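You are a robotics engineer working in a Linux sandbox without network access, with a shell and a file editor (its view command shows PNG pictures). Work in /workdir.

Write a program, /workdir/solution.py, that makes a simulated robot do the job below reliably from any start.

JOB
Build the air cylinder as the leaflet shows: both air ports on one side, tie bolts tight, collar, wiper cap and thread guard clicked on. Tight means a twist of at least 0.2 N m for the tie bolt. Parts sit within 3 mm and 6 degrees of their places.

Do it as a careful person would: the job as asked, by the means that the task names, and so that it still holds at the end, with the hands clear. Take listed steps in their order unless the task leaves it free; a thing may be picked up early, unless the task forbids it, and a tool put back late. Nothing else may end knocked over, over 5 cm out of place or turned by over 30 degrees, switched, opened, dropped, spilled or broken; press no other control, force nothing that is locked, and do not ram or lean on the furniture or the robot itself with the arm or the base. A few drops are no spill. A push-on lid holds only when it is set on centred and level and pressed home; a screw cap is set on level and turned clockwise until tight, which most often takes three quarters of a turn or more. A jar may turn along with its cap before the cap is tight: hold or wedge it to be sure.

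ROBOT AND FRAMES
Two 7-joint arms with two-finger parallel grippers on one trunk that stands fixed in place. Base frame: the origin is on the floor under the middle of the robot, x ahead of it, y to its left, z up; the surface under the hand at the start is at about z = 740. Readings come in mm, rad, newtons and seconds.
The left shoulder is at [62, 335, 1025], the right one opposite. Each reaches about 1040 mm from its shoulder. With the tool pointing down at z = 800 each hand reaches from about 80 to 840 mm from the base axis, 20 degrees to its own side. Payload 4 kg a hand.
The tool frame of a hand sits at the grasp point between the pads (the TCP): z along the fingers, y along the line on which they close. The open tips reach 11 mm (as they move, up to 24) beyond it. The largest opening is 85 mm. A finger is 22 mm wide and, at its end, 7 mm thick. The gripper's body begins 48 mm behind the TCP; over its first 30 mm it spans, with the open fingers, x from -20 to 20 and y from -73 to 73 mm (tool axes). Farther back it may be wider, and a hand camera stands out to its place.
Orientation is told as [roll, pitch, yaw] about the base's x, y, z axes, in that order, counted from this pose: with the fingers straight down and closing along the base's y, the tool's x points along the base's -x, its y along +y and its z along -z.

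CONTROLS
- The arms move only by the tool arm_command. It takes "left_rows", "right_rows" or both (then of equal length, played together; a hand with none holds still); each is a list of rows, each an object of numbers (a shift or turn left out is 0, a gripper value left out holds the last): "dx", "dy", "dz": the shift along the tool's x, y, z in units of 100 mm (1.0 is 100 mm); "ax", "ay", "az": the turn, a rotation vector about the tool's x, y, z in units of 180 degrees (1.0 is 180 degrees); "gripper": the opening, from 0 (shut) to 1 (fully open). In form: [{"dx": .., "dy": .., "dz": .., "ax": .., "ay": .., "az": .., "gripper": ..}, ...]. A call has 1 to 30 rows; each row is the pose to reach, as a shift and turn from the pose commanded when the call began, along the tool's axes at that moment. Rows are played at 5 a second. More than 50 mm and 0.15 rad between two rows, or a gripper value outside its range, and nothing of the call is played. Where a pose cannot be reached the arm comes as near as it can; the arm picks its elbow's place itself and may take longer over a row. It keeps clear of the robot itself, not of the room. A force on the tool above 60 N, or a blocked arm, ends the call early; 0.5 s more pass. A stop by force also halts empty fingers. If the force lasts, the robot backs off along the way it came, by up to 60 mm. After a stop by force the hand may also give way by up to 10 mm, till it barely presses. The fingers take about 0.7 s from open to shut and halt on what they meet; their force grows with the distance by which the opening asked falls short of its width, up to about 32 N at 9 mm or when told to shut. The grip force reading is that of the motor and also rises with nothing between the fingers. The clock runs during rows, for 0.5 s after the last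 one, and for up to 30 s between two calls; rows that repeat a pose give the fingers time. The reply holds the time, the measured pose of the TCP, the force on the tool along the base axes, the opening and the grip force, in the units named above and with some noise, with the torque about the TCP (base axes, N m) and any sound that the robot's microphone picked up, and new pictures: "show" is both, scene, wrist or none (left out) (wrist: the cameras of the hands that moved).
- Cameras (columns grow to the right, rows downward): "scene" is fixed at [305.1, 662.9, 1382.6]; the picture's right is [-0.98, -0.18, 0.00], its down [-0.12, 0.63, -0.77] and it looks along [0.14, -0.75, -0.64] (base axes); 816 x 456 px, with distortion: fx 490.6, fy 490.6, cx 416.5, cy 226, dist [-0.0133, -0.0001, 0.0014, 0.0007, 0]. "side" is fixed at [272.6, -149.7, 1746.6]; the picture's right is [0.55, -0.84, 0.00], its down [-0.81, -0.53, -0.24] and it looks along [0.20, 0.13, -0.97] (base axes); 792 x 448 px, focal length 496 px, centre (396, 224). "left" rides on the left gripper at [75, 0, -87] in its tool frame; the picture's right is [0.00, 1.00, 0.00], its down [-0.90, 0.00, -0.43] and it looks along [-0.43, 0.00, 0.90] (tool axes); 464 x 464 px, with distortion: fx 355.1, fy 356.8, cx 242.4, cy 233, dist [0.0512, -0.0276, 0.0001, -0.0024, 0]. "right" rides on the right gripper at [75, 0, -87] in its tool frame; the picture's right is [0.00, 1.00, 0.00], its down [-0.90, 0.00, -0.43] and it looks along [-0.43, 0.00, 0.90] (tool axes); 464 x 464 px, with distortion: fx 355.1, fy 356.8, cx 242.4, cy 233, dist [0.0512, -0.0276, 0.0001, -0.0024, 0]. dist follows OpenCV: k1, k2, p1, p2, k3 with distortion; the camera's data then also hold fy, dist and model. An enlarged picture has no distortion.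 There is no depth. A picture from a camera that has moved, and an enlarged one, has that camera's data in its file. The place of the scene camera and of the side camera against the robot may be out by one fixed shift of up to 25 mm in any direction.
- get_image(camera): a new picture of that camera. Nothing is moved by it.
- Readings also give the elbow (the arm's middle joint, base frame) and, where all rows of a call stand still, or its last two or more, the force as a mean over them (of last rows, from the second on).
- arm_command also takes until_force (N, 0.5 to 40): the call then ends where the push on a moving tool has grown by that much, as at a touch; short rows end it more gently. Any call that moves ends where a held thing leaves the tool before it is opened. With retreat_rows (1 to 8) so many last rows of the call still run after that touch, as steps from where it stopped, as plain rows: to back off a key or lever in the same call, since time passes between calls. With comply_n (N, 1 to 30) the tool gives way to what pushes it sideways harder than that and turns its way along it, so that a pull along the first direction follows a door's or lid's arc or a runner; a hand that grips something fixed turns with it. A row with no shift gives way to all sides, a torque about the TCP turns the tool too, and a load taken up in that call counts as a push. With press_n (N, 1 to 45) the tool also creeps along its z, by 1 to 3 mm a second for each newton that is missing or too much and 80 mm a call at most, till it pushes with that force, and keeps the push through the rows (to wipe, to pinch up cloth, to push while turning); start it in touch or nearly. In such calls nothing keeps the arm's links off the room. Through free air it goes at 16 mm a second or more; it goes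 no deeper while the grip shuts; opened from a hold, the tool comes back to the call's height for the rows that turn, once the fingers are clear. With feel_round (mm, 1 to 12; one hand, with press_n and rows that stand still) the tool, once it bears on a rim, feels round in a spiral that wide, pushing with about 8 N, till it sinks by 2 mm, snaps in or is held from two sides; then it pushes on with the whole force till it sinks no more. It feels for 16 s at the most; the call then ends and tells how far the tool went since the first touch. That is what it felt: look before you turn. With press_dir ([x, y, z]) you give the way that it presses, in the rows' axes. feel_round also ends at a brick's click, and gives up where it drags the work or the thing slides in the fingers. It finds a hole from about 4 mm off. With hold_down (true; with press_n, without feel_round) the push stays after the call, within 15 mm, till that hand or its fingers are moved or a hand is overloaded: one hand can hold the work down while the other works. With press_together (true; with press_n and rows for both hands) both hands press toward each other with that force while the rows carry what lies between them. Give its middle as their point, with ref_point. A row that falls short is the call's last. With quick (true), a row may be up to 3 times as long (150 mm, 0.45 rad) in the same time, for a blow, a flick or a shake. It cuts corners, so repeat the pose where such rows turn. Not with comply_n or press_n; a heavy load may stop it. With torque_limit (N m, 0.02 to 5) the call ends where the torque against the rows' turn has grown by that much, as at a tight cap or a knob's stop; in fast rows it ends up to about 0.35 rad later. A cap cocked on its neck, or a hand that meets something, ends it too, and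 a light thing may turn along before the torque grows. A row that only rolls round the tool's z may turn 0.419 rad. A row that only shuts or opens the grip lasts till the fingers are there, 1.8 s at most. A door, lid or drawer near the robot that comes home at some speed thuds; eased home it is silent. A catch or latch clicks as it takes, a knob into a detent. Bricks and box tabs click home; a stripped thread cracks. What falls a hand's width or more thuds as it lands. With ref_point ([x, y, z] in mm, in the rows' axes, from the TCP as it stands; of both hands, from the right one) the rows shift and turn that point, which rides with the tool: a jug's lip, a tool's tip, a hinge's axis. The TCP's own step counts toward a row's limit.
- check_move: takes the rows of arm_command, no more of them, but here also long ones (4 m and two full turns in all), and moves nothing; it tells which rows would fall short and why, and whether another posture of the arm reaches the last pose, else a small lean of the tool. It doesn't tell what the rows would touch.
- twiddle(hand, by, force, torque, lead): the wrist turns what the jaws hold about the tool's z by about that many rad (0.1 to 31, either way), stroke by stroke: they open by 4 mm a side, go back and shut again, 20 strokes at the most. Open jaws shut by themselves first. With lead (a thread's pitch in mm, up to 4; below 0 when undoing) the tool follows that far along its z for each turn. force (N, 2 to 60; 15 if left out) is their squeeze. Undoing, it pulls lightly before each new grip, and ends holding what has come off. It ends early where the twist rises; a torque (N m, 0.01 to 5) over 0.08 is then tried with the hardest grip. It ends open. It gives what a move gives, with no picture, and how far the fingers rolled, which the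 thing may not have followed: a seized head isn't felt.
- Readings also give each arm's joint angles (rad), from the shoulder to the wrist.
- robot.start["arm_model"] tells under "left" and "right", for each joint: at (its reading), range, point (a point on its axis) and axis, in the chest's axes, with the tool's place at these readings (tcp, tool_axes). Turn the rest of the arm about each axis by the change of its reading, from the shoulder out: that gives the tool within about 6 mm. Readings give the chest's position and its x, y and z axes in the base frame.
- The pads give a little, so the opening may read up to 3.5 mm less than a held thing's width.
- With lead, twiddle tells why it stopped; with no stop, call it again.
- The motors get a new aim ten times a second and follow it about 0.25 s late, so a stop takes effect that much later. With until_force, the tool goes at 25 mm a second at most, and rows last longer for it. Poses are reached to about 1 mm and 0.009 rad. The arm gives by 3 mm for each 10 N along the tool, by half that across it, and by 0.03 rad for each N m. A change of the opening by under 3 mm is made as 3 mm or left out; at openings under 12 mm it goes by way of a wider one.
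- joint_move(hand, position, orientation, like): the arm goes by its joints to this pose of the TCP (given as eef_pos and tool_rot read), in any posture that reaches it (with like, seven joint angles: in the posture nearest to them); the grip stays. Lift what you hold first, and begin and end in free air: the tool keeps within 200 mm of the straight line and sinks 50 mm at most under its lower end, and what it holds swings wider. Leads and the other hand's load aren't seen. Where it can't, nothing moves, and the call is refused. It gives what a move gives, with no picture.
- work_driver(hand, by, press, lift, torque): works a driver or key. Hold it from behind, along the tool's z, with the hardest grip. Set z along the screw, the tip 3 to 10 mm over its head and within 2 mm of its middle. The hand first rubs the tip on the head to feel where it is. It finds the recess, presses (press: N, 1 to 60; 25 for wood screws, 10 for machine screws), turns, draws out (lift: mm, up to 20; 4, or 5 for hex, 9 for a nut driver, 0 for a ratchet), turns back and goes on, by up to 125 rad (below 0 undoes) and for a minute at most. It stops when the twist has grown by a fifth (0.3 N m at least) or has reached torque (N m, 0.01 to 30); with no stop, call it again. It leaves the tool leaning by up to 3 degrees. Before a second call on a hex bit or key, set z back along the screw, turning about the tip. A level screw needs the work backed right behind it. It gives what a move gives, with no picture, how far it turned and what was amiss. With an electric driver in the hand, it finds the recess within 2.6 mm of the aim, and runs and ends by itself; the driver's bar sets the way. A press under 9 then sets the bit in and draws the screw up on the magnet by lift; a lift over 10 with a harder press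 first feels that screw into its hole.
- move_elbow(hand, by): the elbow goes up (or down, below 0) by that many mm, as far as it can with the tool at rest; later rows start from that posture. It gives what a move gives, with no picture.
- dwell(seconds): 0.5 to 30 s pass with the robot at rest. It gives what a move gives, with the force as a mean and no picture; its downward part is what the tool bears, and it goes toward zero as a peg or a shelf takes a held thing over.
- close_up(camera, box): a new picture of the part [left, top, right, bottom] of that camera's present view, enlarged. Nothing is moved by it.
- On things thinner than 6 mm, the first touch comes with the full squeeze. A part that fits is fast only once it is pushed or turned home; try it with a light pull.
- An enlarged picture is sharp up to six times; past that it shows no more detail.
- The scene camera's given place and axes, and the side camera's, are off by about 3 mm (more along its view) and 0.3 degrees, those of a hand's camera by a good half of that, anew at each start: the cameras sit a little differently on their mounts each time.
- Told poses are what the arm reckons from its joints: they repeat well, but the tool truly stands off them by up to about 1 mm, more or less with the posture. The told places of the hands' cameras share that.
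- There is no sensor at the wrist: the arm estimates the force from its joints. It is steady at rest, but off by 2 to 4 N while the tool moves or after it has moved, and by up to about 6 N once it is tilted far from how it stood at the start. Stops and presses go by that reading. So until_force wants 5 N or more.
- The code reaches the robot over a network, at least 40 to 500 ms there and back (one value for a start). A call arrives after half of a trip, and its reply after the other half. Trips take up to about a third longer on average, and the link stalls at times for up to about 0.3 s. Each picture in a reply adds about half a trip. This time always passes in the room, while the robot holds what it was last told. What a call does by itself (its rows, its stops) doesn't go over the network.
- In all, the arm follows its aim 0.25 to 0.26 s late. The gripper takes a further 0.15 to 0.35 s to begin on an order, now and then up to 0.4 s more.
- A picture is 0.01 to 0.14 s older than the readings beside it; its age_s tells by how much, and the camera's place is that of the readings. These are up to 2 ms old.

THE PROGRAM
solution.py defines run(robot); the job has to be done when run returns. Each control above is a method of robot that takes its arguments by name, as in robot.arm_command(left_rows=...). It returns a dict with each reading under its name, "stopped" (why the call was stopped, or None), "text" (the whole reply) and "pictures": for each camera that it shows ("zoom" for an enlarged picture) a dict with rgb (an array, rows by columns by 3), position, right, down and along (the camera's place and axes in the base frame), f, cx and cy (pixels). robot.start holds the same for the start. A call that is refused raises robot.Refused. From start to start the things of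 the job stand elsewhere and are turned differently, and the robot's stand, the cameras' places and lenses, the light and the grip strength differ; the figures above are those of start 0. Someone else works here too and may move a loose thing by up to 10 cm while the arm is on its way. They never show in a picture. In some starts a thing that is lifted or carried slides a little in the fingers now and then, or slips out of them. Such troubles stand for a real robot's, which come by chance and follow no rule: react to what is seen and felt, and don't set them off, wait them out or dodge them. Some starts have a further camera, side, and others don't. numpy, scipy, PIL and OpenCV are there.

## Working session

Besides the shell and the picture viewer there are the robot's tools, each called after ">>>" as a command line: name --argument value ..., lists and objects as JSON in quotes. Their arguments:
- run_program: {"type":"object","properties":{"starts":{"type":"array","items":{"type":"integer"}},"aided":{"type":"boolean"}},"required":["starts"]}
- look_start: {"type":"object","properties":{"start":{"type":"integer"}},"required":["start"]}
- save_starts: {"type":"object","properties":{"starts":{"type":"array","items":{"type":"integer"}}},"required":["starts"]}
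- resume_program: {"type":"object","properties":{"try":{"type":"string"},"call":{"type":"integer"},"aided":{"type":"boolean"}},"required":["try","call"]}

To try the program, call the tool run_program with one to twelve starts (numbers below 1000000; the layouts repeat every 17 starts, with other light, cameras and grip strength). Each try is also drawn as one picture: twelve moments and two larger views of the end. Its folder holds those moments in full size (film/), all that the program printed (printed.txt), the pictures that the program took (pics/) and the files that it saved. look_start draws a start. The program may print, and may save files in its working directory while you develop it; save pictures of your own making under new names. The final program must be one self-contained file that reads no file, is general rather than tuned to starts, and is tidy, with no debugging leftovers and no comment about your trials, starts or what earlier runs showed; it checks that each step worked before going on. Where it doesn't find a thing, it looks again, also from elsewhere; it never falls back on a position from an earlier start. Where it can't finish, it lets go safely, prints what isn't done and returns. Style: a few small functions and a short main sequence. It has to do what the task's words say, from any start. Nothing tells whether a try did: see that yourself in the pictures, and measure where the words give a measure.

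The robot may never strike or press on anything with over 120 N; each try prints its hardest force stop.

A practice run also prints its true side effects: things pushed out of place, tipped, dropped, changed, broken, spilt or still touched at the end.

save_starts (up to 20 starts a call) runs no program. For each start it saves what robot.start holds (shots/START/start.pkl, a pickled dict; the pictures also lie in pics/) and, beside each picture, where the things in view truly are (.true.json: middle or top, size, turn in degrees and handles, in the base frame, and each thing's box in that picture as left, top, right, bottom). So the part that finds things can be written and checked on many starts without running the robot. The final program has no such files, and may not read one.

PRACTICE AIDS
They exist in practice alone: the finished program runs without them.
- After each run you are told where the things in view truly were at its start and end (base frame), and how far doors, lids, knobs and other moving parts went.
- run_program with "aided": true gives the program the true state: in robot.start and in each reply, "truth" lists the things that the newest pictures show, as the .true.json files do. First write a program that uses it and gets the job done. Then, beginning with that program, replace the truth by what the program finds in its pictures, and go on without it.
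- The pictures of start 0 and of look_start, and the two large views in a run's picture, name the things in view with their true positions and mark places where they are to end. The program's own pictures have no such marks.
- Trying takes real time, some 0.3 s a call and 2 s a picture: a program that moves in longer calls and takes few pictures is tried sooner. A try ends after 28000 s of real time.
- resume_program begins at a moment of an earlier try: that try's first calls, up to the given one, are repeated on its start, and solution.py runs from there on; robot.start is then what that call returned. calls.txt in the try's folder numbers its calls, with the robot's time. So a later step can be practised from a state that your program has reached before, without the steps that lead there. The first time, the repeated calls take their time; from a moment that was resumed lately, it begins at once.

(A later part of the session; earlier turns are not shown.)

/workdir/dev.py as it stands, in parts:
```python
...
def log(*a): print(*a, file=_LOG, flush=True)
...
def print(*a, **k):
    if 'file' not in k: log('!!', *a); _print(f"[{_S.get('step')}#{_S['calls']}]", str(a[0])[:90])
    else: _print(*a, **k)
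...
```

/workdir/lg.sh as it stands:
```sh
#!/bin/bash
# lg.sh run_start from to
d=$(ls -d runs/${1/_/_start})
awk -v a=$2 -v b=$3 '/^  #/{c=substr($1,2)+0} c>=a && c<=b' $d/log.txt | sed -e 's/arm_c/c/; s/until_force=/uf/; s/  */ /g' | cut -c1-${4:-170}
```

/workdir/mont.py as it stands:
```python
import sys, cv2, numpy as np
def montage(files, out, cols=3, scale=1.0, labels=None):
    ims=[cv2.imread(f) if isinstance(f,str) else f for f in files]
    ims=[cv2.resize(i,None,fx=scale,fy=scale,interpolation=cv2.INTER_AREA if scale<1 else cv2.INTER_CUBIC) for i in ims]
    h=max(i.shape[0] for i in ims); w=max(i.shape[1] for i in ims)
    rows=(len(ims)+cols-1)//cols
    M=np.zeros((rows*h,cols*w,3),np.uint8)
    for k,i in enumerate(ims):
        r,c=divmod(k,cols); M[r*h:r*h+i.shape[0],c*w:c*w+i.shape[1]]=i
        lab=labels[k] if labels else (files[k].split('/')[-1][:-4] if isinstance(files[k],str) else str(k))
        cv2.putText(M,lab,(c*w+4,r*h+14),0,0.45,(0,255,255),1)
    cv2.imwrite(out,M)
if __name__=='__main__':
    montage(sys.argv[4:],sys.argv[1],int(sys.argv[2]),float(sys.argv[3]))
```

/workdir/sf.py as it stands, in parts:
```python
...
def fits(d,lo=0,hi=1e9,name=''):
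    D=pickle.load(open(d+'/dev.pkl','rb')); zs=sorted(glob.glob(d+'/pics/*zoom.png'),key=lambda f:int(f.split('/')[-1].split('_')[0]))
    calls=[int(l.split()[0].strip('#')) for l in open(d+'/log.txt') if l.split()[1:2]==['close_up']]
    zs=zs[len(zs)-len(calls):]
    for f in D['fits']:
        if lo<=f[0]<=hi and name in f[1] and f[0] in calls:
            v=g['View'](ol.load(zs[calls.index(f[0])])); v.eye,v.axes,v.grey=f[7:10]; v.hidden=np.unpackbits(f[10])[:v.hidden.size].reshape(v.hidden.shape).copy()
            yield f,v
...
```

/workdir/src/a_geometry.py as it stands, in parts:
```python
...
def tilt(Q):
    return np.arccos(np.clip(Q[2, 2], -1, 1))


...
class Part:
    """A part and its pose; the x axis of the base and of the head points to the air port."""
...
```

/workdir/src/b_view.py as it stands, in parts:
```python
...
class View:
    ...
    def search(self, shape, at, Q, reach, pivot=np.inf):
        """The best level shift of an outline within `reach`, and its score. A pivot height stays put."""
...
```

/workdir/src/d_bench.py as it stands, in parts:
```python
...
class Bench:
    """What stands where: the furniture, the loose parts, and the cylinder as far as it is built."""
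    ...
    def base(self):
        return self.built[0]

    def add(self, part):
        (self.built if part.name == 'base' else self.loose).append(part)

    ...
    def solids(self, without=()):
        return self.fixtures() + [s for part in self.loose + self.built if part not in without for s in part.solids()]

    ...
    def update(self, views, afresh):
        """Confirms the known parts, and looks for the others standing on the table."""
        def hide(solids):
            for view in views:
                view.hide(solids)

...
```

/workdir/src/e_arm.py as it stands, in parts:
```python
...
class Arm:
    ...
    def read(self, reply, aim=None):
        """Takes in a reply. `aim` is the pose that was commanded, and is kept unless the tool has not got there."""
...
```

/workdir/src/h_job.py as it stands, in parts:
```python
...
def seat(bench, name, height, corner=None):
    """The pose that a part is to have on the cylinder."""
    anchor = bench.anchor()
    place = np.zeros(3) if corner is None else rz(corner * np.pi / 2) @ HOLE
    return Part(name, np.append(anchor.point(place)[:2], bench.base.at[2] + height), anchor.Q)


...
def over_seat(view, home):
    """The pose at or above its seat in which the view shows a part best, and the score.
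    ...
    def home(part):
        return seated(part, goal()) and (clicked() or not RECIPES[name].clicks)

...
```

```bash
cd /workdir && cat sf.py; cat src/b_view.py | sed -n 1,170p
```

```text
# show fits: sf.py runs/dir [from] [to] [name]
import sys,ol,pickle,cv2,numpy as np,glob
from mont import montage
g=ol.src()
def fits(d,lo=0,hi=1e9,name=''):
    D=pickle.load(open(d+'/dev.pkl','rb')); zs=sorted(glob.glob(d+'/pics/*zoom.png'),key=lambda f:int(f.split('/')[-1].split('_')[0]))
    calls=[int(l.split()[0].strip('#')) for l in open(d+'/log.txt') if l.split()[1:2]==['close_up']]
    zs=zs[len(zs)-len(calls):]
    for f in D['fits']:
        if lo<=f[0]<=hi and name in f[1] and f[0] in calls:
            v=g['View'](ol.load(zs[calls.index(f[0])])); v.eye,v.axes,v.grey=f[7:10]; v.hidden=np.unpackbits(f[10])[:v.hidden.size].reshape(v.hidden.shape).copy()
            yield f,v
if __name__=='__main__':
    ims,labs=[],[]
    for spec in sys.argv[1:]:
        a=spec.split(':'); d=glob.glob('runs/'+a[0].replace('_','_*')+'*')[0]
        for f,v in fits(d,int(a[1]) if a[1:] else 0,int(a[2]) if a[2:] else int(a[1]) if a[1:] else 1e9,a[3] if a[3:] else ''):
            im=ol.draw(v,[(g['SHAPES']['tie bolt'] if f[1]=='tip' else g['Part'](f[1],f[4],f[5]).gauge,f[4],f[5],(0,255,0))],1.0)
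            cs=cv2.findContours(v.hidden,cv2.RETR_EXTERNAL,cv2.CHAIN_APPROX_SIMPLE)[0]; cv2.drawContours(im,cs,-1,(0,0,255),1)
            ims.append(im); labs.append(f'{a[0]} #{f[0]} {f[1]} {f[6]:.2f}')
    n=len(ims); montage(ims,'m1.png',min(n,3 if n<=9 else 4),1.0 if n<=9 else 0.8,labs); print(n)


# ---------------------------------------------------------------- pictures

def edge_field(image, blur):
    """Edge strength (0 to 1) with the direction of the edge's normal as a doubled complex angle."""
    soft = cv2.GaussianBlur(image, (0, 0), blur)
    g = cv2.Sobel(soft, -1, 1, 0) + 1j * cv2.Sobel(soft, -1, 0, 1)
    return (g * g).sum(2) / (np.linalg.norm(g, axis=2) + 20) ** 2


class View:
    """A picture with its camera.

    `hidden` marks the pixels that nearer things cover; `layers` are the pictures whose edges count.
    """

    def __init__(self, picture, correction=np.zeros(6), grey=None):
        self.told = picture
        axes = np.array([picture['right'], picture['down'], picture['along']]).T
        self.eye = picture['position'] + axes @ correction[:3]
        self.axes = axes @ turn(correction[3:] / 100)
        self.focal = np.array([picture['f'], picture.get('fy', picture['f'])])
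        self.centre = np.array([picture['cx'], picture['cy']])
        self.dist = np.array(picture.get('dist', np.zeros(5)), float)
        self.rgb = picture['rgb'].astype(np.float32)
        self.soft = cv2.GaussianBlur(self.rgb, (0, 0), 0.8)
        self.hidden, self.hand = np.zeros((2, *self.rgb.shape[:2]), np.uint8)
        self.grey = np.log(np.median(self.rgb[:len(self.rgb) * 2 // 3:4, ::4], (0, 1)) + 10) if grey is None else grey
        self.layers, self.fields, self.plans = [self.rgb], {}, {}

    def field(self, blur):
        if blur not in self.fields:
            self.fields[blur] = np.mean([edge_field(layer, blur) for layer in self.layers], 0)
        return self.fields[blur]

    def depth(self, P):
        return (P - self.eye) @ self.axes[:, 2]

    def project(self, P):
        d = (P - self.eye) @ self.axes
        x, y = np.moveaxis(np.clip(d[..., :2] / np.maximum(d[..., 2:], 1), -1.5, 1.5), -1, 0)
        k1, k2, p1, p2 = self.dist[:4]
        r2 = x * x + y * y
        s = 1 + k1 * r2 + k2 * r2 * r2 + 2 * p1 * y + 2 * p2 * x
        return np.stack([x * s + p2 * r2, y * s + p1 * r2], -1) * self.focal + self.centre

    def ray(self, uv):
        xy = cv2.undistortPoints(((np.reshape(uv, (-1, 1, 2)) - self.centre) / self.focal), np.eye(3), self.dist)[:, 0]
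        return unit(np.c_[xy, np.ones(len(xy))] @ self.axes.T)

    def hide(self, solids):
        for solid in solids:
            solid = solid[self.depth(solid) > 10]
            if len(solid) > 2:
                cv2.fillConvexPoly(self.hidden, cv2.convexHull(self.project(solid).astype(np.int32)), 1)
        return self

    def hide_hand(self, solids):
        """Hides the pads, and what is black where the rest of the hand may be."""
        light = np.log(self.soft + 10).max(2) - self.grey.max()
        self.hide(solids[4:]).hidden &= cv2.dilate((light < -0.55).astype(np.uint8), np.ones((9, 9)))
        self.hand = self.hide(solids[:4]).hidden.copy()
        return self

    def hide_only(self, solids):
        self.hidden = self.hand.copy()
        return self.hide(solids)

    def sample(self, image, uv, blank=0):
        """The image's nearest pixels; `blank` outside the picture and where it is hidden."""
        u, v = np.moveaxis(np.rint(uv).astype(int), -1, 0)
        height, width = self.hidden.shape
        cu, cv = u.clip(2, width - 3), v.clip(2, height - 3)
        return np.where((cu == u) & (cv == v) & (self.hidden[cv, cu] == 0), image[cv, cu], blank)

    def shows(self, P):
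        return self.sample(self.hidden, self.project(P), 1) == 0

    def tints(self, rgb):
        """Log red/green, log blue/green and log brightness, against the picture's median."""
        c = np.log(rgb + 10) - self.grey
        return np.stack([c[..., 0] - c[..., 1], c[..., 2] - c[..., 1], c.max(-1)], -1)

    def colours(self, P):
        """The tints at those of the points that are visible."""
        u, v = np.rint(self.project(P[self.shows(P)])).astype(int).T
        return self.tints(self.rgb[v, u]) if len(u) else np.zeros((1, 3))

    def plan(self, height, area, pixel):
        """The edge field of a level plane over `area` (x range, y range), as seen from straight above."""
        if height not in self.plans:
            x, y = np.meshgrid(np.arange(*area[0], pixel), np.arange(*area[1], pixel))
            uv = self.project(np.dstack([x, y, np.full(x.shape, height)])).astype(np.float32)
            image = cv2.remap(self.rgb, uv[..., 0], uv[..., 1], cv2.INTER_LINEAR)
            self.plans = {height: (x, y, uv, edge_field(image, 0.8))}
        return self.plans[height]

    def outline(self, shape, at, Q):
        """The visible edge points of a shape, with their pixels and their normals in the picture."""
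        P, T = shape.edges(np.linalg.solve(Q, self.eye - at))
        P, T = at + P @ Q.T, T @ Q.T
        P, T = P[self.shows(P)], T[self.shows(P)]
        uv = self.project(P)
        return P, uv, unit(self.project(P + 0.1 * T) - uv)[:, ::-1] * [-1, 1]

    def scores(self, outline, shifts, step, share=1):
        """How well an outline lies on edges after each of these shifts, which are `step` apart."""
        P, uv, normal = outline
        moves = np.stack([self.project(P + share * way) - uv for way in LEVEL])
        blur = round(max(0.7, 0.8 * step * self.focal[0] / self.depth(P).mean()), 1)
        return (self.sample(self.field(blur), uv + np.tensordot(shifts, moves, 1)) * (normal @ [1, -1j]) ** 2).real.mean(1)

    def search(self, shape, at, Q, reach, pivot=np.inf):
        """The best level shift of an outline within `reach`, and its score. A pivot height stays put."""
        P, *_ = outline = self.outline(shape, at, Q)
        if len(P) < 20:
            return at, 0.0
        step = max(0.3, 0.7 * self.depth(P).mean() / self.focal[0], reach / 25)
        ticks = np.arange(-reach, reach + step / 2, step)
        shifts = np.array(list(product(ticks, ticks, [0])))
        scores = self.scores(outline, shifts, step, 1 - (P - at) @ Q[:, 2:] / pivot)
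        return at + shifts[scores.argmax()], scores.max()

    def pull(self, uv, normal, spread):
        """How far along their normals the nearest edges lie from these pixels, and how clear they are."""
        d = np.arange(-np.ceil(3 * spread) - 1, np.ceil(3 * spread) + 1.1, 0.5)
        X = (uv[:, None] + normal[:, None] * d[:, None]).astype(np.float32)
        strips = cv2.remap(self.soft, X[..., 0], X[..., 1], cv2.INTER_LINEAR, borderMode=cv2.BORDER_REPLICATE)
        slope = np.linalg.norm(np.gradient(strips, d, axis=1), axis=2)
        bell = np.exp(-0.5 * (d / spread) ** 2)
        weight = slope * slope / (slope + 6) * bell + 1e-9
        return weight @ d / weight.sum(1), weight.sum(1) / (weight.sum(1) + 2 * bell.sum())

    def fit(self, shape, at, Q, reach, play, deep=0, frame=LEVEL):
        """The pose near a guess, also up to `deep` along the line of sight, and its score."""
        sight, fits = unit(at + Q[:, 2] * shape.face[2] - self.eye), []
        for d in np.arange(-deep, deep + 1, 1.5):
            pose = self.search(shape, at + sight * d, Q, reach)[0], Q
            for spreads in ((6, 5, 4, 3, 3, 2), (2, 2, 1.5, 1.5, 1, 1, 1)):
                pose = refine([self], shape, *pose, play, spreads, frame)
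            fits.append((*pose, self.search(shape, *pose, 0)[1]))
        return max(fits, key=lambda t: t[2] - 0.015 * gap(t[0], at))

    def in_sight(self, part):
        """The share of a part's edges that the picture can show."""
        return self.shows(part.point(part.gauge.edges((self.eye - part.at) @ part.Q)[0])).mean()


def refine(views, shape, at, Q, play, spreads, frame=LEVEL):
    """Settles an outline on the edges of the views. `play` is the expected error along the frame's axes and about them."""
    outlines = [(view, *view.outline(shape, at, Q)) for view in views]
    outlines = [(view, P, normal) for view, P, _, normal in outlines if len(P) >= 20]
    if not outlines:
        return at, Q
    x, stiffness, middle = np.zeros(6), (np.array(play) + 1e-6) ** -2.0, outlines[0][1].mean(0)
    for spread in spreads:
        A, b = np.diag(stiffness), -x * stiffness
        for view, P, normal in outlines:
            arms = (P - middle) @ turn(frame @ x[3:]).T
            P = middle + frame @ x[:3] + arms
            uv = view.project(P)
            offset, weight = view.pull(uv, normal, spread)
            ways = [*frame.T, *(np.cross(axis, arms) for axis in frame.T)]
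            J = np.array([((view.project(P + way / 1000) - uv) * normal).sum(1) * 1000 for way in ways])
            A, b = A + J * weight / 4 @ J.T, b + J * weight / 4 @ offset * 1.5
        x += np.linalg.solve(A, b)
    return middle + frame @ x[:3] + turn(frame @ x[3:]) @ (at - middle), turn(frame @ x[3:]) @ Q
```

```bash
cd /workdir && ./lg.sh 058_211 95 220 150 | grep -v "survey" | awk '/^ #/{c=$1} /^(<<|>>|!!)|judged|press_n|fit barrel/{print c,$0}' | sed 's/array//g' | tail -32; python3 sf.py 058_211:115:165:barrel; sed -n 1,75p src/c_find.py
python3 - <<'E'
import glob,re,collections,numpy as np
S=collections.defaultdict(list)
for d in glob.glob('/workdir/runs/04[79]_*')+glob.glob('/workdir/runs/05[27]_*'):
    name=None; last=None
    for l in open(d+'/log.txt'):
        if l.startswith('==== step'):
            if last is not None and name: S[name].append(last)
            m=re.search(r"mount \('([a-z ]+)'",l); name=m and m.group(1); last=None
        elif l.startswith('<< inspect ('):
            v=np.array([float(x) for x in re.findall(r'-?\d+\.\d*',l)]); last=[np.hypot(*v[:2]),v[2],np.radians(np.hypot(*v[3:5]))]
        elif 'Not done' in l: last=None; name=None
for n,v in S.items():
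    v=np.array(v); print(n,len(v),'gap',np.sort(v[:,0])[-3:].round(1),'dz',np.sort(v[:,1])[[0,1,-3,-2,-1]].round(1),'tilt',np.sort(v[:,2])[-3:].round(3))
E
```

```text
#111  fit barrel seal [539.61 -65.56 791.4 ] moved [-5.55 -3.56 -5.67] rot [ -3.3 -1.2 -129.9] score 0.36 col 0.24 vis 0.75
#111 << load [ 3.13 6.21 28.88] world tilt [ -3.3 -1.2 -129.9]
#117 >> inspect 
#122  fit barrel seal [545.96 -60.33 762.48] moved [ 0.33 1.82 -8.52] rot [-6.4 -1.3 67.6] score 0.34 col 0.10 vis 0.53
#122  fit barrel seal [536.49 -74.91 785.81] moved [ 1.45 -3.06 1.54] rot [-5.1 7. 41.7] score 0.52 col 0.34 vis 0.63
#127  fit barrel seal [542.78 -60.89 784.43] moved [-2.18 -0.65 1.43] rot [ 4.8 1.7 83.5] score 0.15 col 0.15 vis 0.67
#127  fit barrel seal [532.68 -62.39 774.48] moved [ 0.32 -0.65 2.21] rot [ 0.7 -1.1 -1.7] score 0.49 col 0.38 vis 0.59
#127 << inspect None
#127  judged 0.20 dz 10.3 col 0.51 vis 0.59
#127 !! Trouble: the barrel seal is not seen on the cylinder
#150 >> inspect 
#154  fit barrel seal [546.15 -60.12 762.24] moved [ 0.16 2.26 -8.76] rot [-6.5 -0.1 72.1] score 0.33 col 0.14 vis 0.54
#154  fit barrel seal [534.57 -66.59 776.38] moved [ 1.18 -2.42 1.11] rot [ 1.6 8.7 -2.5] score 0.50 col 0.40 vis 0.63
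#159  fit barrel seal [543.94 -61.92 780.18] moved [-1.47 -0.96 0.18] rot [ 7. 5.7 86.9] score 0.13 col 0.26 vis 0.54
#159  fit barrel seal [532.52 -62.87 774.13] moved [ 0.32 -0.71 1.85] rot [ 0.2 -1.3 -1.8] score 0.49 col 0.37 vis 0.60
#159 << inspect None
#159  judged 0.21 dz 1.3 col 0.55 vis 0.61
#171 << identify barrel seal near [534. -63. 752.] views 3 score 0.46 (([532.58, -61.61, 778.4 ]), ([-0.14, -0.01, 0.99])) 3s
#171 << best_plan cost inf 0s
#171 << plan_aside barrel seal cost inf None 1s
#171 !! Trouble: no arm can bring the barrel seal to the cylinder
#194 >> inspect 
#198  fit barrel seal [546.08 -60.37 762.44] moved [-0.01 1.64 -8.56] rot [-7. -0.8 68. ] score 0.32 col 0.08 vis 0.54
#198  fit barrel seal [534.19 -66.43 776.45] moved [ 1. -2.62 1.17] rot [ 1.2 9.4 -3. ] score 0.48 col 0.41 vis 0.63
#203  fit barrel seal [543.27 -62.2 782.96] moved [-2.1 -0.45 1.46] rot [ 4.7 1.8 82.6] score 0.15 col 0.17 vis 0.66
#203  fit barrel seal [532.86 -60.14 776.95] moved [ 0.39 -0.48 1.67] rot [ 0.6 -0.5 -2. ] score 0.47 col 0.37 vis 0.60
#203 << inspect None
#203  judged 0.20 dz 1.3 col 0.52 vis 0.61
#215 << identify barrel seal near [530. -71. 772.] views 3 score 0.48 (([532.44, -61.61, 778.65]), ([-0.16, -0.01, 0.99])) 2s
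#215 << best_plan cost inf 0s
#215 << plan_aside barrel seal cost inf None 1s
#215 !! Trouble: no arm can bring the barrel seal to the cylinder
10


# ---------------------------------------------------------------- finding parts

LONG = ('piston rod', 'barrel', 'tie bolt')
SMALL = ('collar', 'guide bush', 'wiper cap', 'thread guard')


def hue_match(tints, shape):
    return 1 / (1 + (gap(tints, [*shape.colour, 0]) / (0.12 + 0.35 * np.linalg.norm(shape.colour))) ** 4)


def colour_match(view, part):
    """The share of the part's upper face that has the right colour and is evenly bright."""
    inner, outer, height = part.gauge.face
    height -= min(5, part.shape.height / 2) * (tilt(part.Q) > 0.6)
    radii = inner + min(2, (outer - inner) / 2), (inner + outer) / 2
    seen = view.colours(part.point(np.vstack([circle(r, height, 24) for r in radii])))
    light = np.median(seen[:, 2])
    plausible = part.gauge.light[0] < light < part.gauge.light[1]
    return plausible * np.mean(hue_match(seen, part.shape) / (1 + ((seen[:, 2] - light) / 0.55) ** 4))


def judge(view, part, reach):
    """How well the view shows the part within `reach` of this place (0 to 1), and the part moved there."""
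    at, score = view.search(part.gauge, part.at, part.Q, reach)
    part = Part(part.name, at, part.Q)
    return score * colour_match(view, part) * np.sqrt(view.in_sight(part)), part


def credible(view, part, score):
    """Whether a close look bears a part out. Glare or shade may spoil its colour."""
    return score * (0.3 + 0.7 * colour_match(view, part)) > 0.14


def best_sight(views, part, reach):
    return max((judge(view, part, reach) for view in views), key=lambda t: t[0])


def face_port(view, part):
    """Turns a base or a head by quarter turns so that its x axis points to the brass and blue air port."""
    def evidence(Q):
        nut, collet = (view.colours(part.at + box((x, x + 3), (-4, 4), (z, z + 3), 2) @ Q.T) @ [1, -1, 0]
                       for x, z in ((43, part.shape.plate - 10), (51, part.shape.plate - 10)))
        return np.percentile(nut, 80) - np.percentile(collet, 20)
    part.Q = max((part.Q @ rz(k * np.pi / 2) for k in range(4)), key=evidence)
    return evidence(part.Q)


def dark_bore(view, part):
    """Near 1 for the through bore of the head, near 0 for the shallow socket of the base."""
    darkest = np.percentile(view.colours(part.point(np.vstack([circle(r, 25) for r in (2, 5, 8)])))[:, 2], 10)
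    return 1 / (1 + np.exp((darkest + 0.75) / 0.1))


@lru_cache(None)
def stencils(name, pixel):
    """The outline of a part's upper face as kernels for an edge field, one for each heading worth trying."""
    shape = SHAPES[name]
    if shape.plate:
        P, T = shape.edges(1000 * UP)
        P, T = P[gap(P, 0) > 30], T[gap(P, 0) > 30]
    else:
        P = np.vstack([circle(r, 0, 90) for r in shape.face[:2] if r > 0])
        T = unit(np.cross(UP, P))
    half, kernels = int(gap(P, 0).max() / pixel) + 2, []
    for yaw in np.radians(np.arange(0, 90, 5) if shape.plate else [0]):
        kernel = np.zeros((2 * half + 1,) * 2, complex)
        i, j, _ = (np.rint(P @ rz(yaw).T / pixel).astype(int).clip(-half, half) + half).T
        np.add.at(kernel, (j, i), -(T @ rz(yaw).T @ [1, 1j, 0]) ** 2 / len(P))
        kernels.append((yaw, kernel))
    return kernels


def upright_candidates(view, name, floor, area, most=4, pixel=1.25):
barrel seal 33 gap [1.2 1.2 1.4] dz [-1.4 -0.   1.3  1.5  1.5] tilt [0.036 0.042 0.045]
bumper ring 33 gap [1.1 1.2 1.5] dz [-0.3 -0.2  0.9  2.4  2.7] tilt [0.014 0.05  0.069]
piston rod 33 gap [1.2 1.4 1.6] dz [-0.6 -0.6  1.9  2.   2.7] tilt [0.014 0.018 0.054]
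piston seal 66 gap [1.6 1.7 2. ] dz [-0.4 -0.3  1.3  1.3  1.6] tilt [0.021 0.023 0.03 ]
guide ring 33 gap [1.9 1.9 1.9] dz [0.7 0.7 1.7 1.8 1.9] tilt [0.006 0.007 0.01 ]
magnet ring 33 gap [1.3 1.5 1.6] dz [0.2 0.3 1.1 1.2 1.4] tilt [0.009 0.009 0.009]
piston disc 32 gap [0.8 0.9 0.9] dz [-0.3 -0.2  1.4  1.4  1.4] tilt [0.008 0.009 0.009]
collar 32 gap [0.7 0.8 0.9] dz [0.2 0.2 1.7 1.7 1.8] tilt [0.009 0.009 0.009]
barrel 32 gap [1.4 1.4 1.4] dz [-0.6 -0.5  0.9  0.9  1. ] tilt [0.02  0.02  0.023]
stepped seal 31 gap [0.9 1.  1.4] dz [0.  0.3 1.1 1.4 1.5] tilt [0.012 0.013 0.016]
head 31 gap [1.1 1.3 1.4] dz [-0.4 -0.4  0.8  0.9  0.9] tilt [0.005 0.005 0.006]
tie bolt 120 gap [1.4 1.5 1.6] dz [-0.2 -0.2  1.6  1.7  1.7] tilt [0.006 0.007 0.008]
guide bush 30 gap [1.  1.2 1.2] dz [-1.  -0.5  1.2  1.5  1.6] tilt [0.039 0.045 0.053]
wiper cap 30 gap [0.9 0.9 1. ] dz [-0.8 -0.8  0.6  0.7  0.9] tilt [0.029 0.03  0.03 ]
```

View /workdir/m1.png

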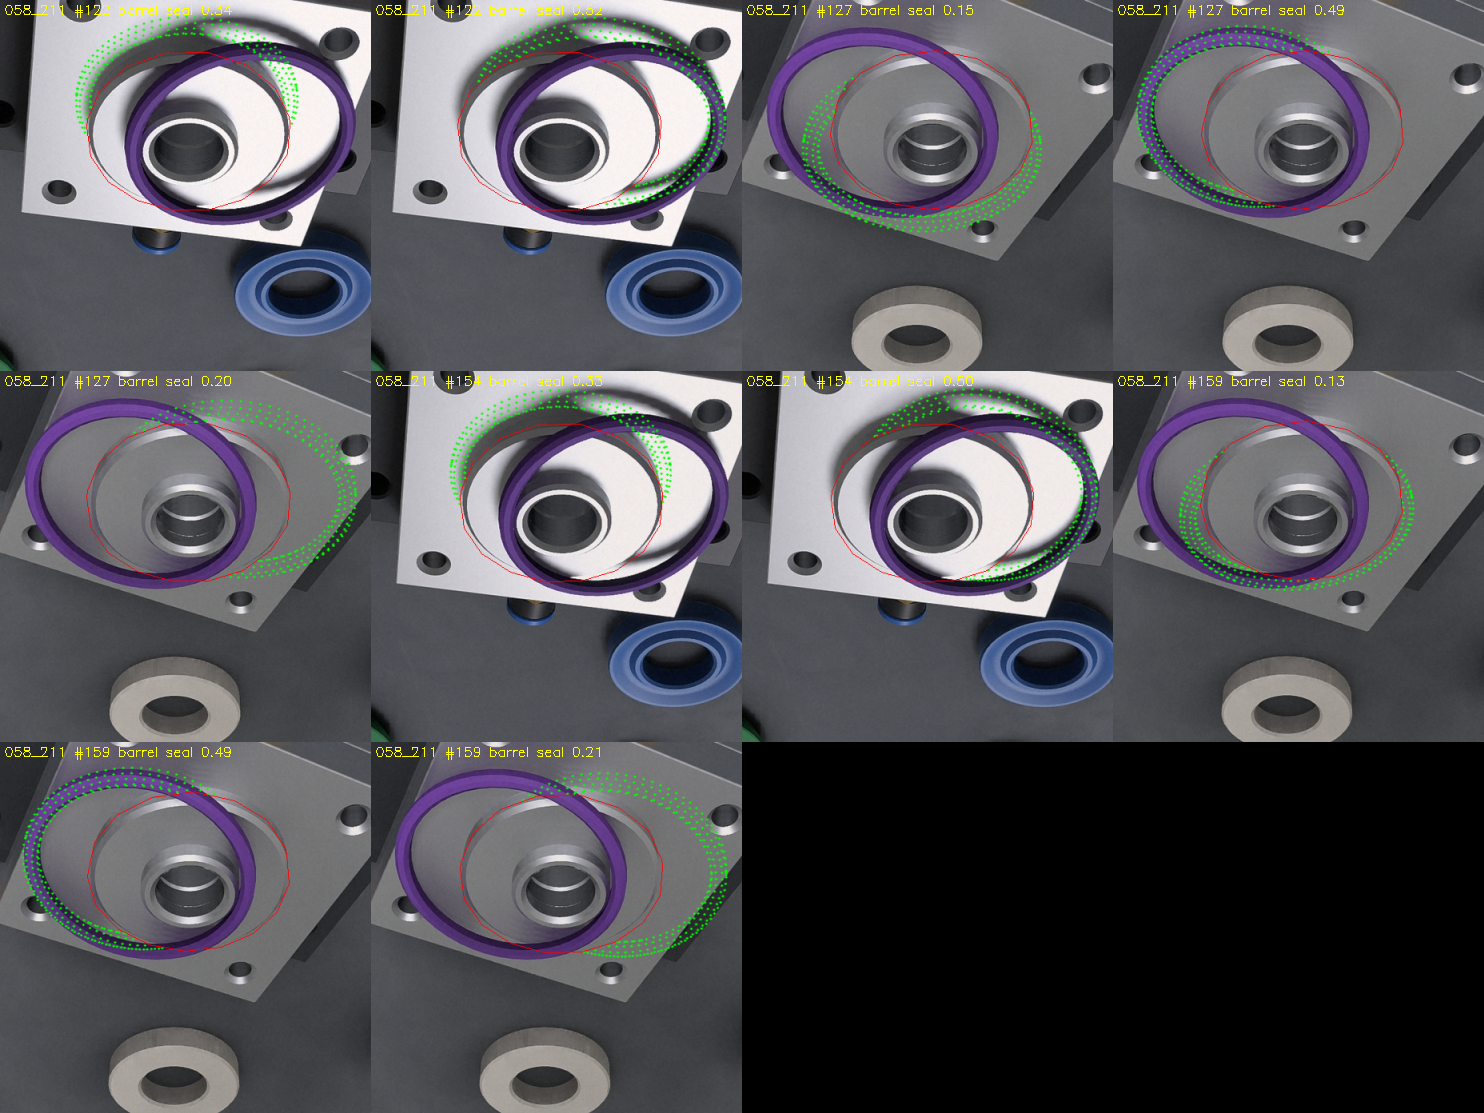

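```bash
cd /workdir && cat > t34.py <<'E'
import sf,glob,sys,numpy as np,pickle,re
from multiprocessing import Pool
g=sf.g; globals().update({k:v for k,v in g.items() if k[0]!='_'})
np.set_printoptions(precision=1,suppress=True)
def one(d):
    L=open(d+'/log.txt').read().split('==== step 2')[0].split('==== step 1')[1]
    calls=[]; c=0; ins=False
    for l in L.split('\n'):
        m=re.match(r'  #(\d+)',l)
        if m: c=int(m.group(1))
        if l.startswith('>> inspect'): ins=True
        if l.startswith('<< inspect'): ins=False
        if ins and 'fit barrel seal' in l and c not in calls: calls.append(c)
    out=[]; base=None; done=set()
    for f,v in sf.fits(d,0,max(calls,default=0)):
        if f[1]=='base' and f[6]>0.3: base=Part('base',np.append(f[4][:2],740),f[5])
        if f[0] in calls and f[0] not in done and f[1]=='barrel seal':
            done.add(f[0]); b=Bench(); b.built=[base]; home=seat(b,'barrel seal',34); r=[]
            for dz in (0,2):
                v.hidden[:]=0; h=home.at[2]+3.5+dz
                v.hide([np.maximum(s,[-np.inf,-np.inf,h]) for s in base.solids() if s[:,2].max()>h+1])
                s,p=over_seat(v,home); r.append(f'{s:.2f} {str(p.at-home.at):18} t{tilt(p.Q):.3f}')
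            out.append(f'{d[5:]} #{f[0]} '+' | '.join(r))
    return '\n'.join(out[-6:])
if __name__=='__main__':
    for r in Pool(8).imap(one,sorted(sum((glob.glob(a) for a in sys.argv[1:]),[]))): print(r,flush=True)
E
time python3 t34.py 'runs/049_*' 'runs/047_*' 'runs/058_*'
```

```text
047_start100 #95 0.59 [-0.2 -0.6  1.5]   t0.009 | 0.64 [-0.2  0.   0.9]   t0.005
047_start101 #107 0.57 [ 0.4 -0.6  1. ]   t0.006 | 0.62 [ 0.4 -0.3  0.8]   t0.002
047_start102 #87 0.45 [-0.4 -0.   1. ]   t0.008 | 0.46 [-0.2  0.4  0.6]   t0.006
047_start103 #87 0.46 [0.6 0.  0.8]      t0.006 | 0.50 [ 0.  -0.2  0.2]   t0.005
047_start104 #92 0.55 [-0.2 -0.6  1.3]   t0.008 | 0.57 [-0.2 -0.1  0.9]   t0.005
047_start105 #90 0.62 [ 0.2 -1.3  1.1]   t0.010 | 0.51 [ 0.2 -1.4  0.3]   t0.049
047_start106 #87 0.32 [-0.4 -0.1  0.5]   t0.014 | 0.36 [-0.1  0.3  0.3]   t0.008
047_start108 #123 0.61 [ 0.3 -0.5  1. ]   t0.003 | 0.65 [ 0.2 -0.1  0.7]   t0.006
049_start107 #104 0.60 [ 0.1 -0.9  1.1]   t0.010 | 0.63 [ 0.1 -0.4  0.6]   t0.004
049_start109 #117 0.60 [-0.6 -0.6  1.2]   t0.007 | 0.63 [-0.6 -0.2  0.8]   t0.006
049_start110 #89 0.52 [-0.2 -0.7  0.3]   t0.009 | 0.60 [-0.4 -0.3 -0.1]   t0.005
049_start111 #115 0.29 [-0.5 -0.1  0.2]   t0.035 | 0.41 [-0.2  0.2  0.7]   t0.004
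049_start112 #111 0.49 [-0.7 -0.3  0.9]   t0.005 | 0.50 [-0.6 -0.1  0.6]   t0.005
049_start113 #86 0.31 [-0.   0.1 -0. ]   t0.045 | 0.43 [0.1 0.4 0.9]      t0.004
049_start114 #94 0.60 [ 0.3 -0.8  1.2]   t0.006 | 0.63 [ 0.2 -0.3  0.8]   t0.003
049_start115 #92 0.65 [-0.1 -0.9  1.5]   t0.005 | 0.66 [-0.1 -0.5  1.2]   t0.003
049_start116 #87 0.44 [ 0.3 -0.2  1.2]   t0.005 | 0.48 [-0.2 -0.3  0.7]   t0.005
049_start117 #95 0.55 [-0.3 -0.9  0.9]   t0.009 | 0.59 [-0.3 -0.4  0.5]   t0.006
049_start118 #101 0.62 [ 0.3 -0.4  0.6]   t0.004 | 0.66 [0.3 0.1 0.2]      t0.006
049_start119 #87 0.38 [-0.6 -0.3  0.4]   t0.007 | 0.45 [-0.4  0.   0.1]   t0.001
058_start200 #331 0.19 [-0.5  5.3 -0.8]   t0.033 | 0.35 [-1.7  5.   3.4]   t0.141
058_start200 #370 0.47 [-2.7  4.3  4.7]   t0.104 | 0.60 [-2.8  4.5  4.6]   t0.144
058_start200 #375 0.24 [-0.4  5.3 -0.7]   t0.031 | 0.36 [-2.4  5.1  4. ]   t0.136
058_start200 #386 0.50 [-0.7  0.   3.2]   t0.087 | 0.64 [-0.8  1.1  2.3]   t0.079
058_start200 #391 0.21 [ 0.  -0.3 -0.1]   t0.180 | 0.30 [0.8 0.8 1.8]      t0.107
058_start200 #406 0.57 [-0.5 -0.7  1. ]   t0.008 | 0.61 [-0.5 -0.2  0.5]   t0.005
058_start201 #267 0.58 [3.7 2.9 4.5]      t0.130 | 0.62 [3.7 2.9 4.4]      t0.129
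058_start201 #294 0.45 [3.6 2.4 4.2]      t0.130 | 0.52 [3.6 2.5 4.1]      t0.133
058_start201 #299 0.57 [3.7 2.9 4.2]      t0.130 | 0.61 [3.5 2.9 3.9]      t0.130
058_start201 #338 0.46 [3.6 2.3 4.5]      t0.132 | 0.52 [3.6 2.4 4.4]      t0.134
058_start201 #343 0.58 [3.8 2.9 4.2]      t0.130 | 0.62 [3.6 2.9 3.9]      t0.130
058_start201 #354 0.50 [0.5 0.2 2.6]      t0.079 | 0.56 [-0.5  2.4  0.8]   t0.052
058_start202 #128 0.05 [ -2.1 -12.1   2.3] t0.375 | 0.06 [ -0.9 -12.8   6.1] t0.304
058_start202 #133 0.04 [  1.9 -14.2   0.2] t0.153 | 0.03 [  1.7 -14.8  -0.1] t0.212
058_start202 #199 0.40 [-0.4 -0.3  3.1]   t0.050 | 0.43 [-0.7  1.5  2. ]   t0.060
058_start202 #204 0.11 [ 0.8  0.2 -0.8]   t0.140 | 0.21 [ 0.2 -0.6  2. ]   t0.077
058_start202 #218 0.45 [-0.4 -0.5  1. ]   t0.007 | 0.47 [-0.4  0.   0.6]   t0.003
058_start203 #421 0.22 [ 5.1  2.9 -1.5]   t0.051 | 0.39 [3.1 4.7 4.7]      t0.135
058_start203 #448 0.38 [2.9 3.7 5.5]      t0.143 | 0.50 [3.  3.8 5.4]      t0.146
058_start203 #453 0.21 [ 5.1  2.8 -1.5]   t0.049 | 0.36 [3.1 4.7 4.8]      t0.135
058_start203 #492 0.35 [2.8 2.9 5.4]      t0.122 | 0.49 [3.  3.7 5.2]      t0.148
058_start203 #497 0.20 [ 4.9  3.  -1.2]   t0.055 | 0.37 [3.1 4.6 4.5]      t0.135
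058_start203 #508 0.60 [-0.  -0.2  1.3]   t0.007 | 0.64 [0.  0.3 0.8]      t0.004
058_start204 #114 0.26 [3.4 2.8 7.8]      t0.029 | 0.29 [ 1.3 11.3  0.2]   t0.090
058_start204 #121 0.18 [ 2.3 13.3  1.2]   t0.067 | 0.26 [-0.6 13.2 -0.9]   t0.010
058_start204 #132 0.37 [-2.3  2.6  4.4]   t0.108 | 0.42 [-1.9  3.5  4.1]   t0.133
058_start204 #137 0.47 [-1.3  3.9  3.6]   t0.128 | 0.48 [-1.4  4.   3.5]   t0.130
058_start204 #151 0.25 [-1.5  3.7  6. ]   t0.119 | 0.31 [-1.2  3.9  6.7]   t0.153
058_start204 #156 0.22 [-2.4  4.   0.3]   t0.077 | 0.24 [-1.4  3.9  0.6]   t0.091
058_start205 #90 0.15 [-1.8 -0.9 16.4]   t0.136 | 0.12 [-1.8 -1.9 14.9]   t0.184
058_start205 #95 0.24 [-12.3  -3.3   6. ] t0.083 | 0.20 [-16.    0.8  -1.7] t0.124
058_start205 #106 0.27 [-2.2 -0.6  4.2]   t0.118 | 0.38 [-2.7 -0.7  3.6]   t0.115
058_start205 #111 0.44 [-2.7  1.8  1.9]   t0.079 | 0.77 [-2.5 -0.9  4. ]   t0.116
058_start208 #192 0.35 [ 0.2 -5.2  3.5]   t0.090 | 0.37 [-0.9 -0.5 -1.6]   t0.153
058_start208 #199 0.23 [ 2.1 -4.5  6.7]   t0.131 | 0.25 [ 4.  -2.  10.1]   t0.097
058_start208 #238 0.35 [ 0.1 -5.3  3.4]   t0.089 | 0.38 [-1.1 -0.6 -1.9]   t0.156
058_start208 #245 0.21 [ 2.2 -4.3  7.4]   t0.129 | 0.29 [ 1.4 -5.8  6.1]   t0.150
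058_start208 #256 0.24 [ 1.6  2.1 -2.3]   t0.155 | 0.35 [ 0.8 -0.2  2.6]   t0.051
058_start208 #261 0.21 [-0.  -1.4  2.3]   t0.075 | 0.31 [-0.4 -1.7  2. ]   t0.063
058_start211 #526 0.13 [ -9.  -14.3  12.6] t0.132 | 0.23 [-12.6  -0.6   0.3] t0.073
058_start211 #531 0.15 [-12.7  -2.1   0.4] t0.025 | 0.13 [-10.8  -7.1  -3.4] t0.138
058_start211 #536 0.14 [ -8.8 -14.5  12.8] t0.132 | 0.25 [-12.8  -0.7  -0.1] t0.086
058_start211 #541 0.14 [-12.7  -2.4   0.2] t0.025 | 0.17 [-11.9  -6.2  -3.1] t0.138
058_start211 #556 0.45 [-1.  -0.5  3.1]   t0.045 | 0.41 [-0.9  1.4  2. ]   t0.039
058_start211 #561 0.18 [-1.2 -2.5  0.6]   t0.079 | 0.30 [-0.9 -2.1  3.4]   t0.100
real	5m41.694s
user	10m57.317s
sys	0m1.851s
```

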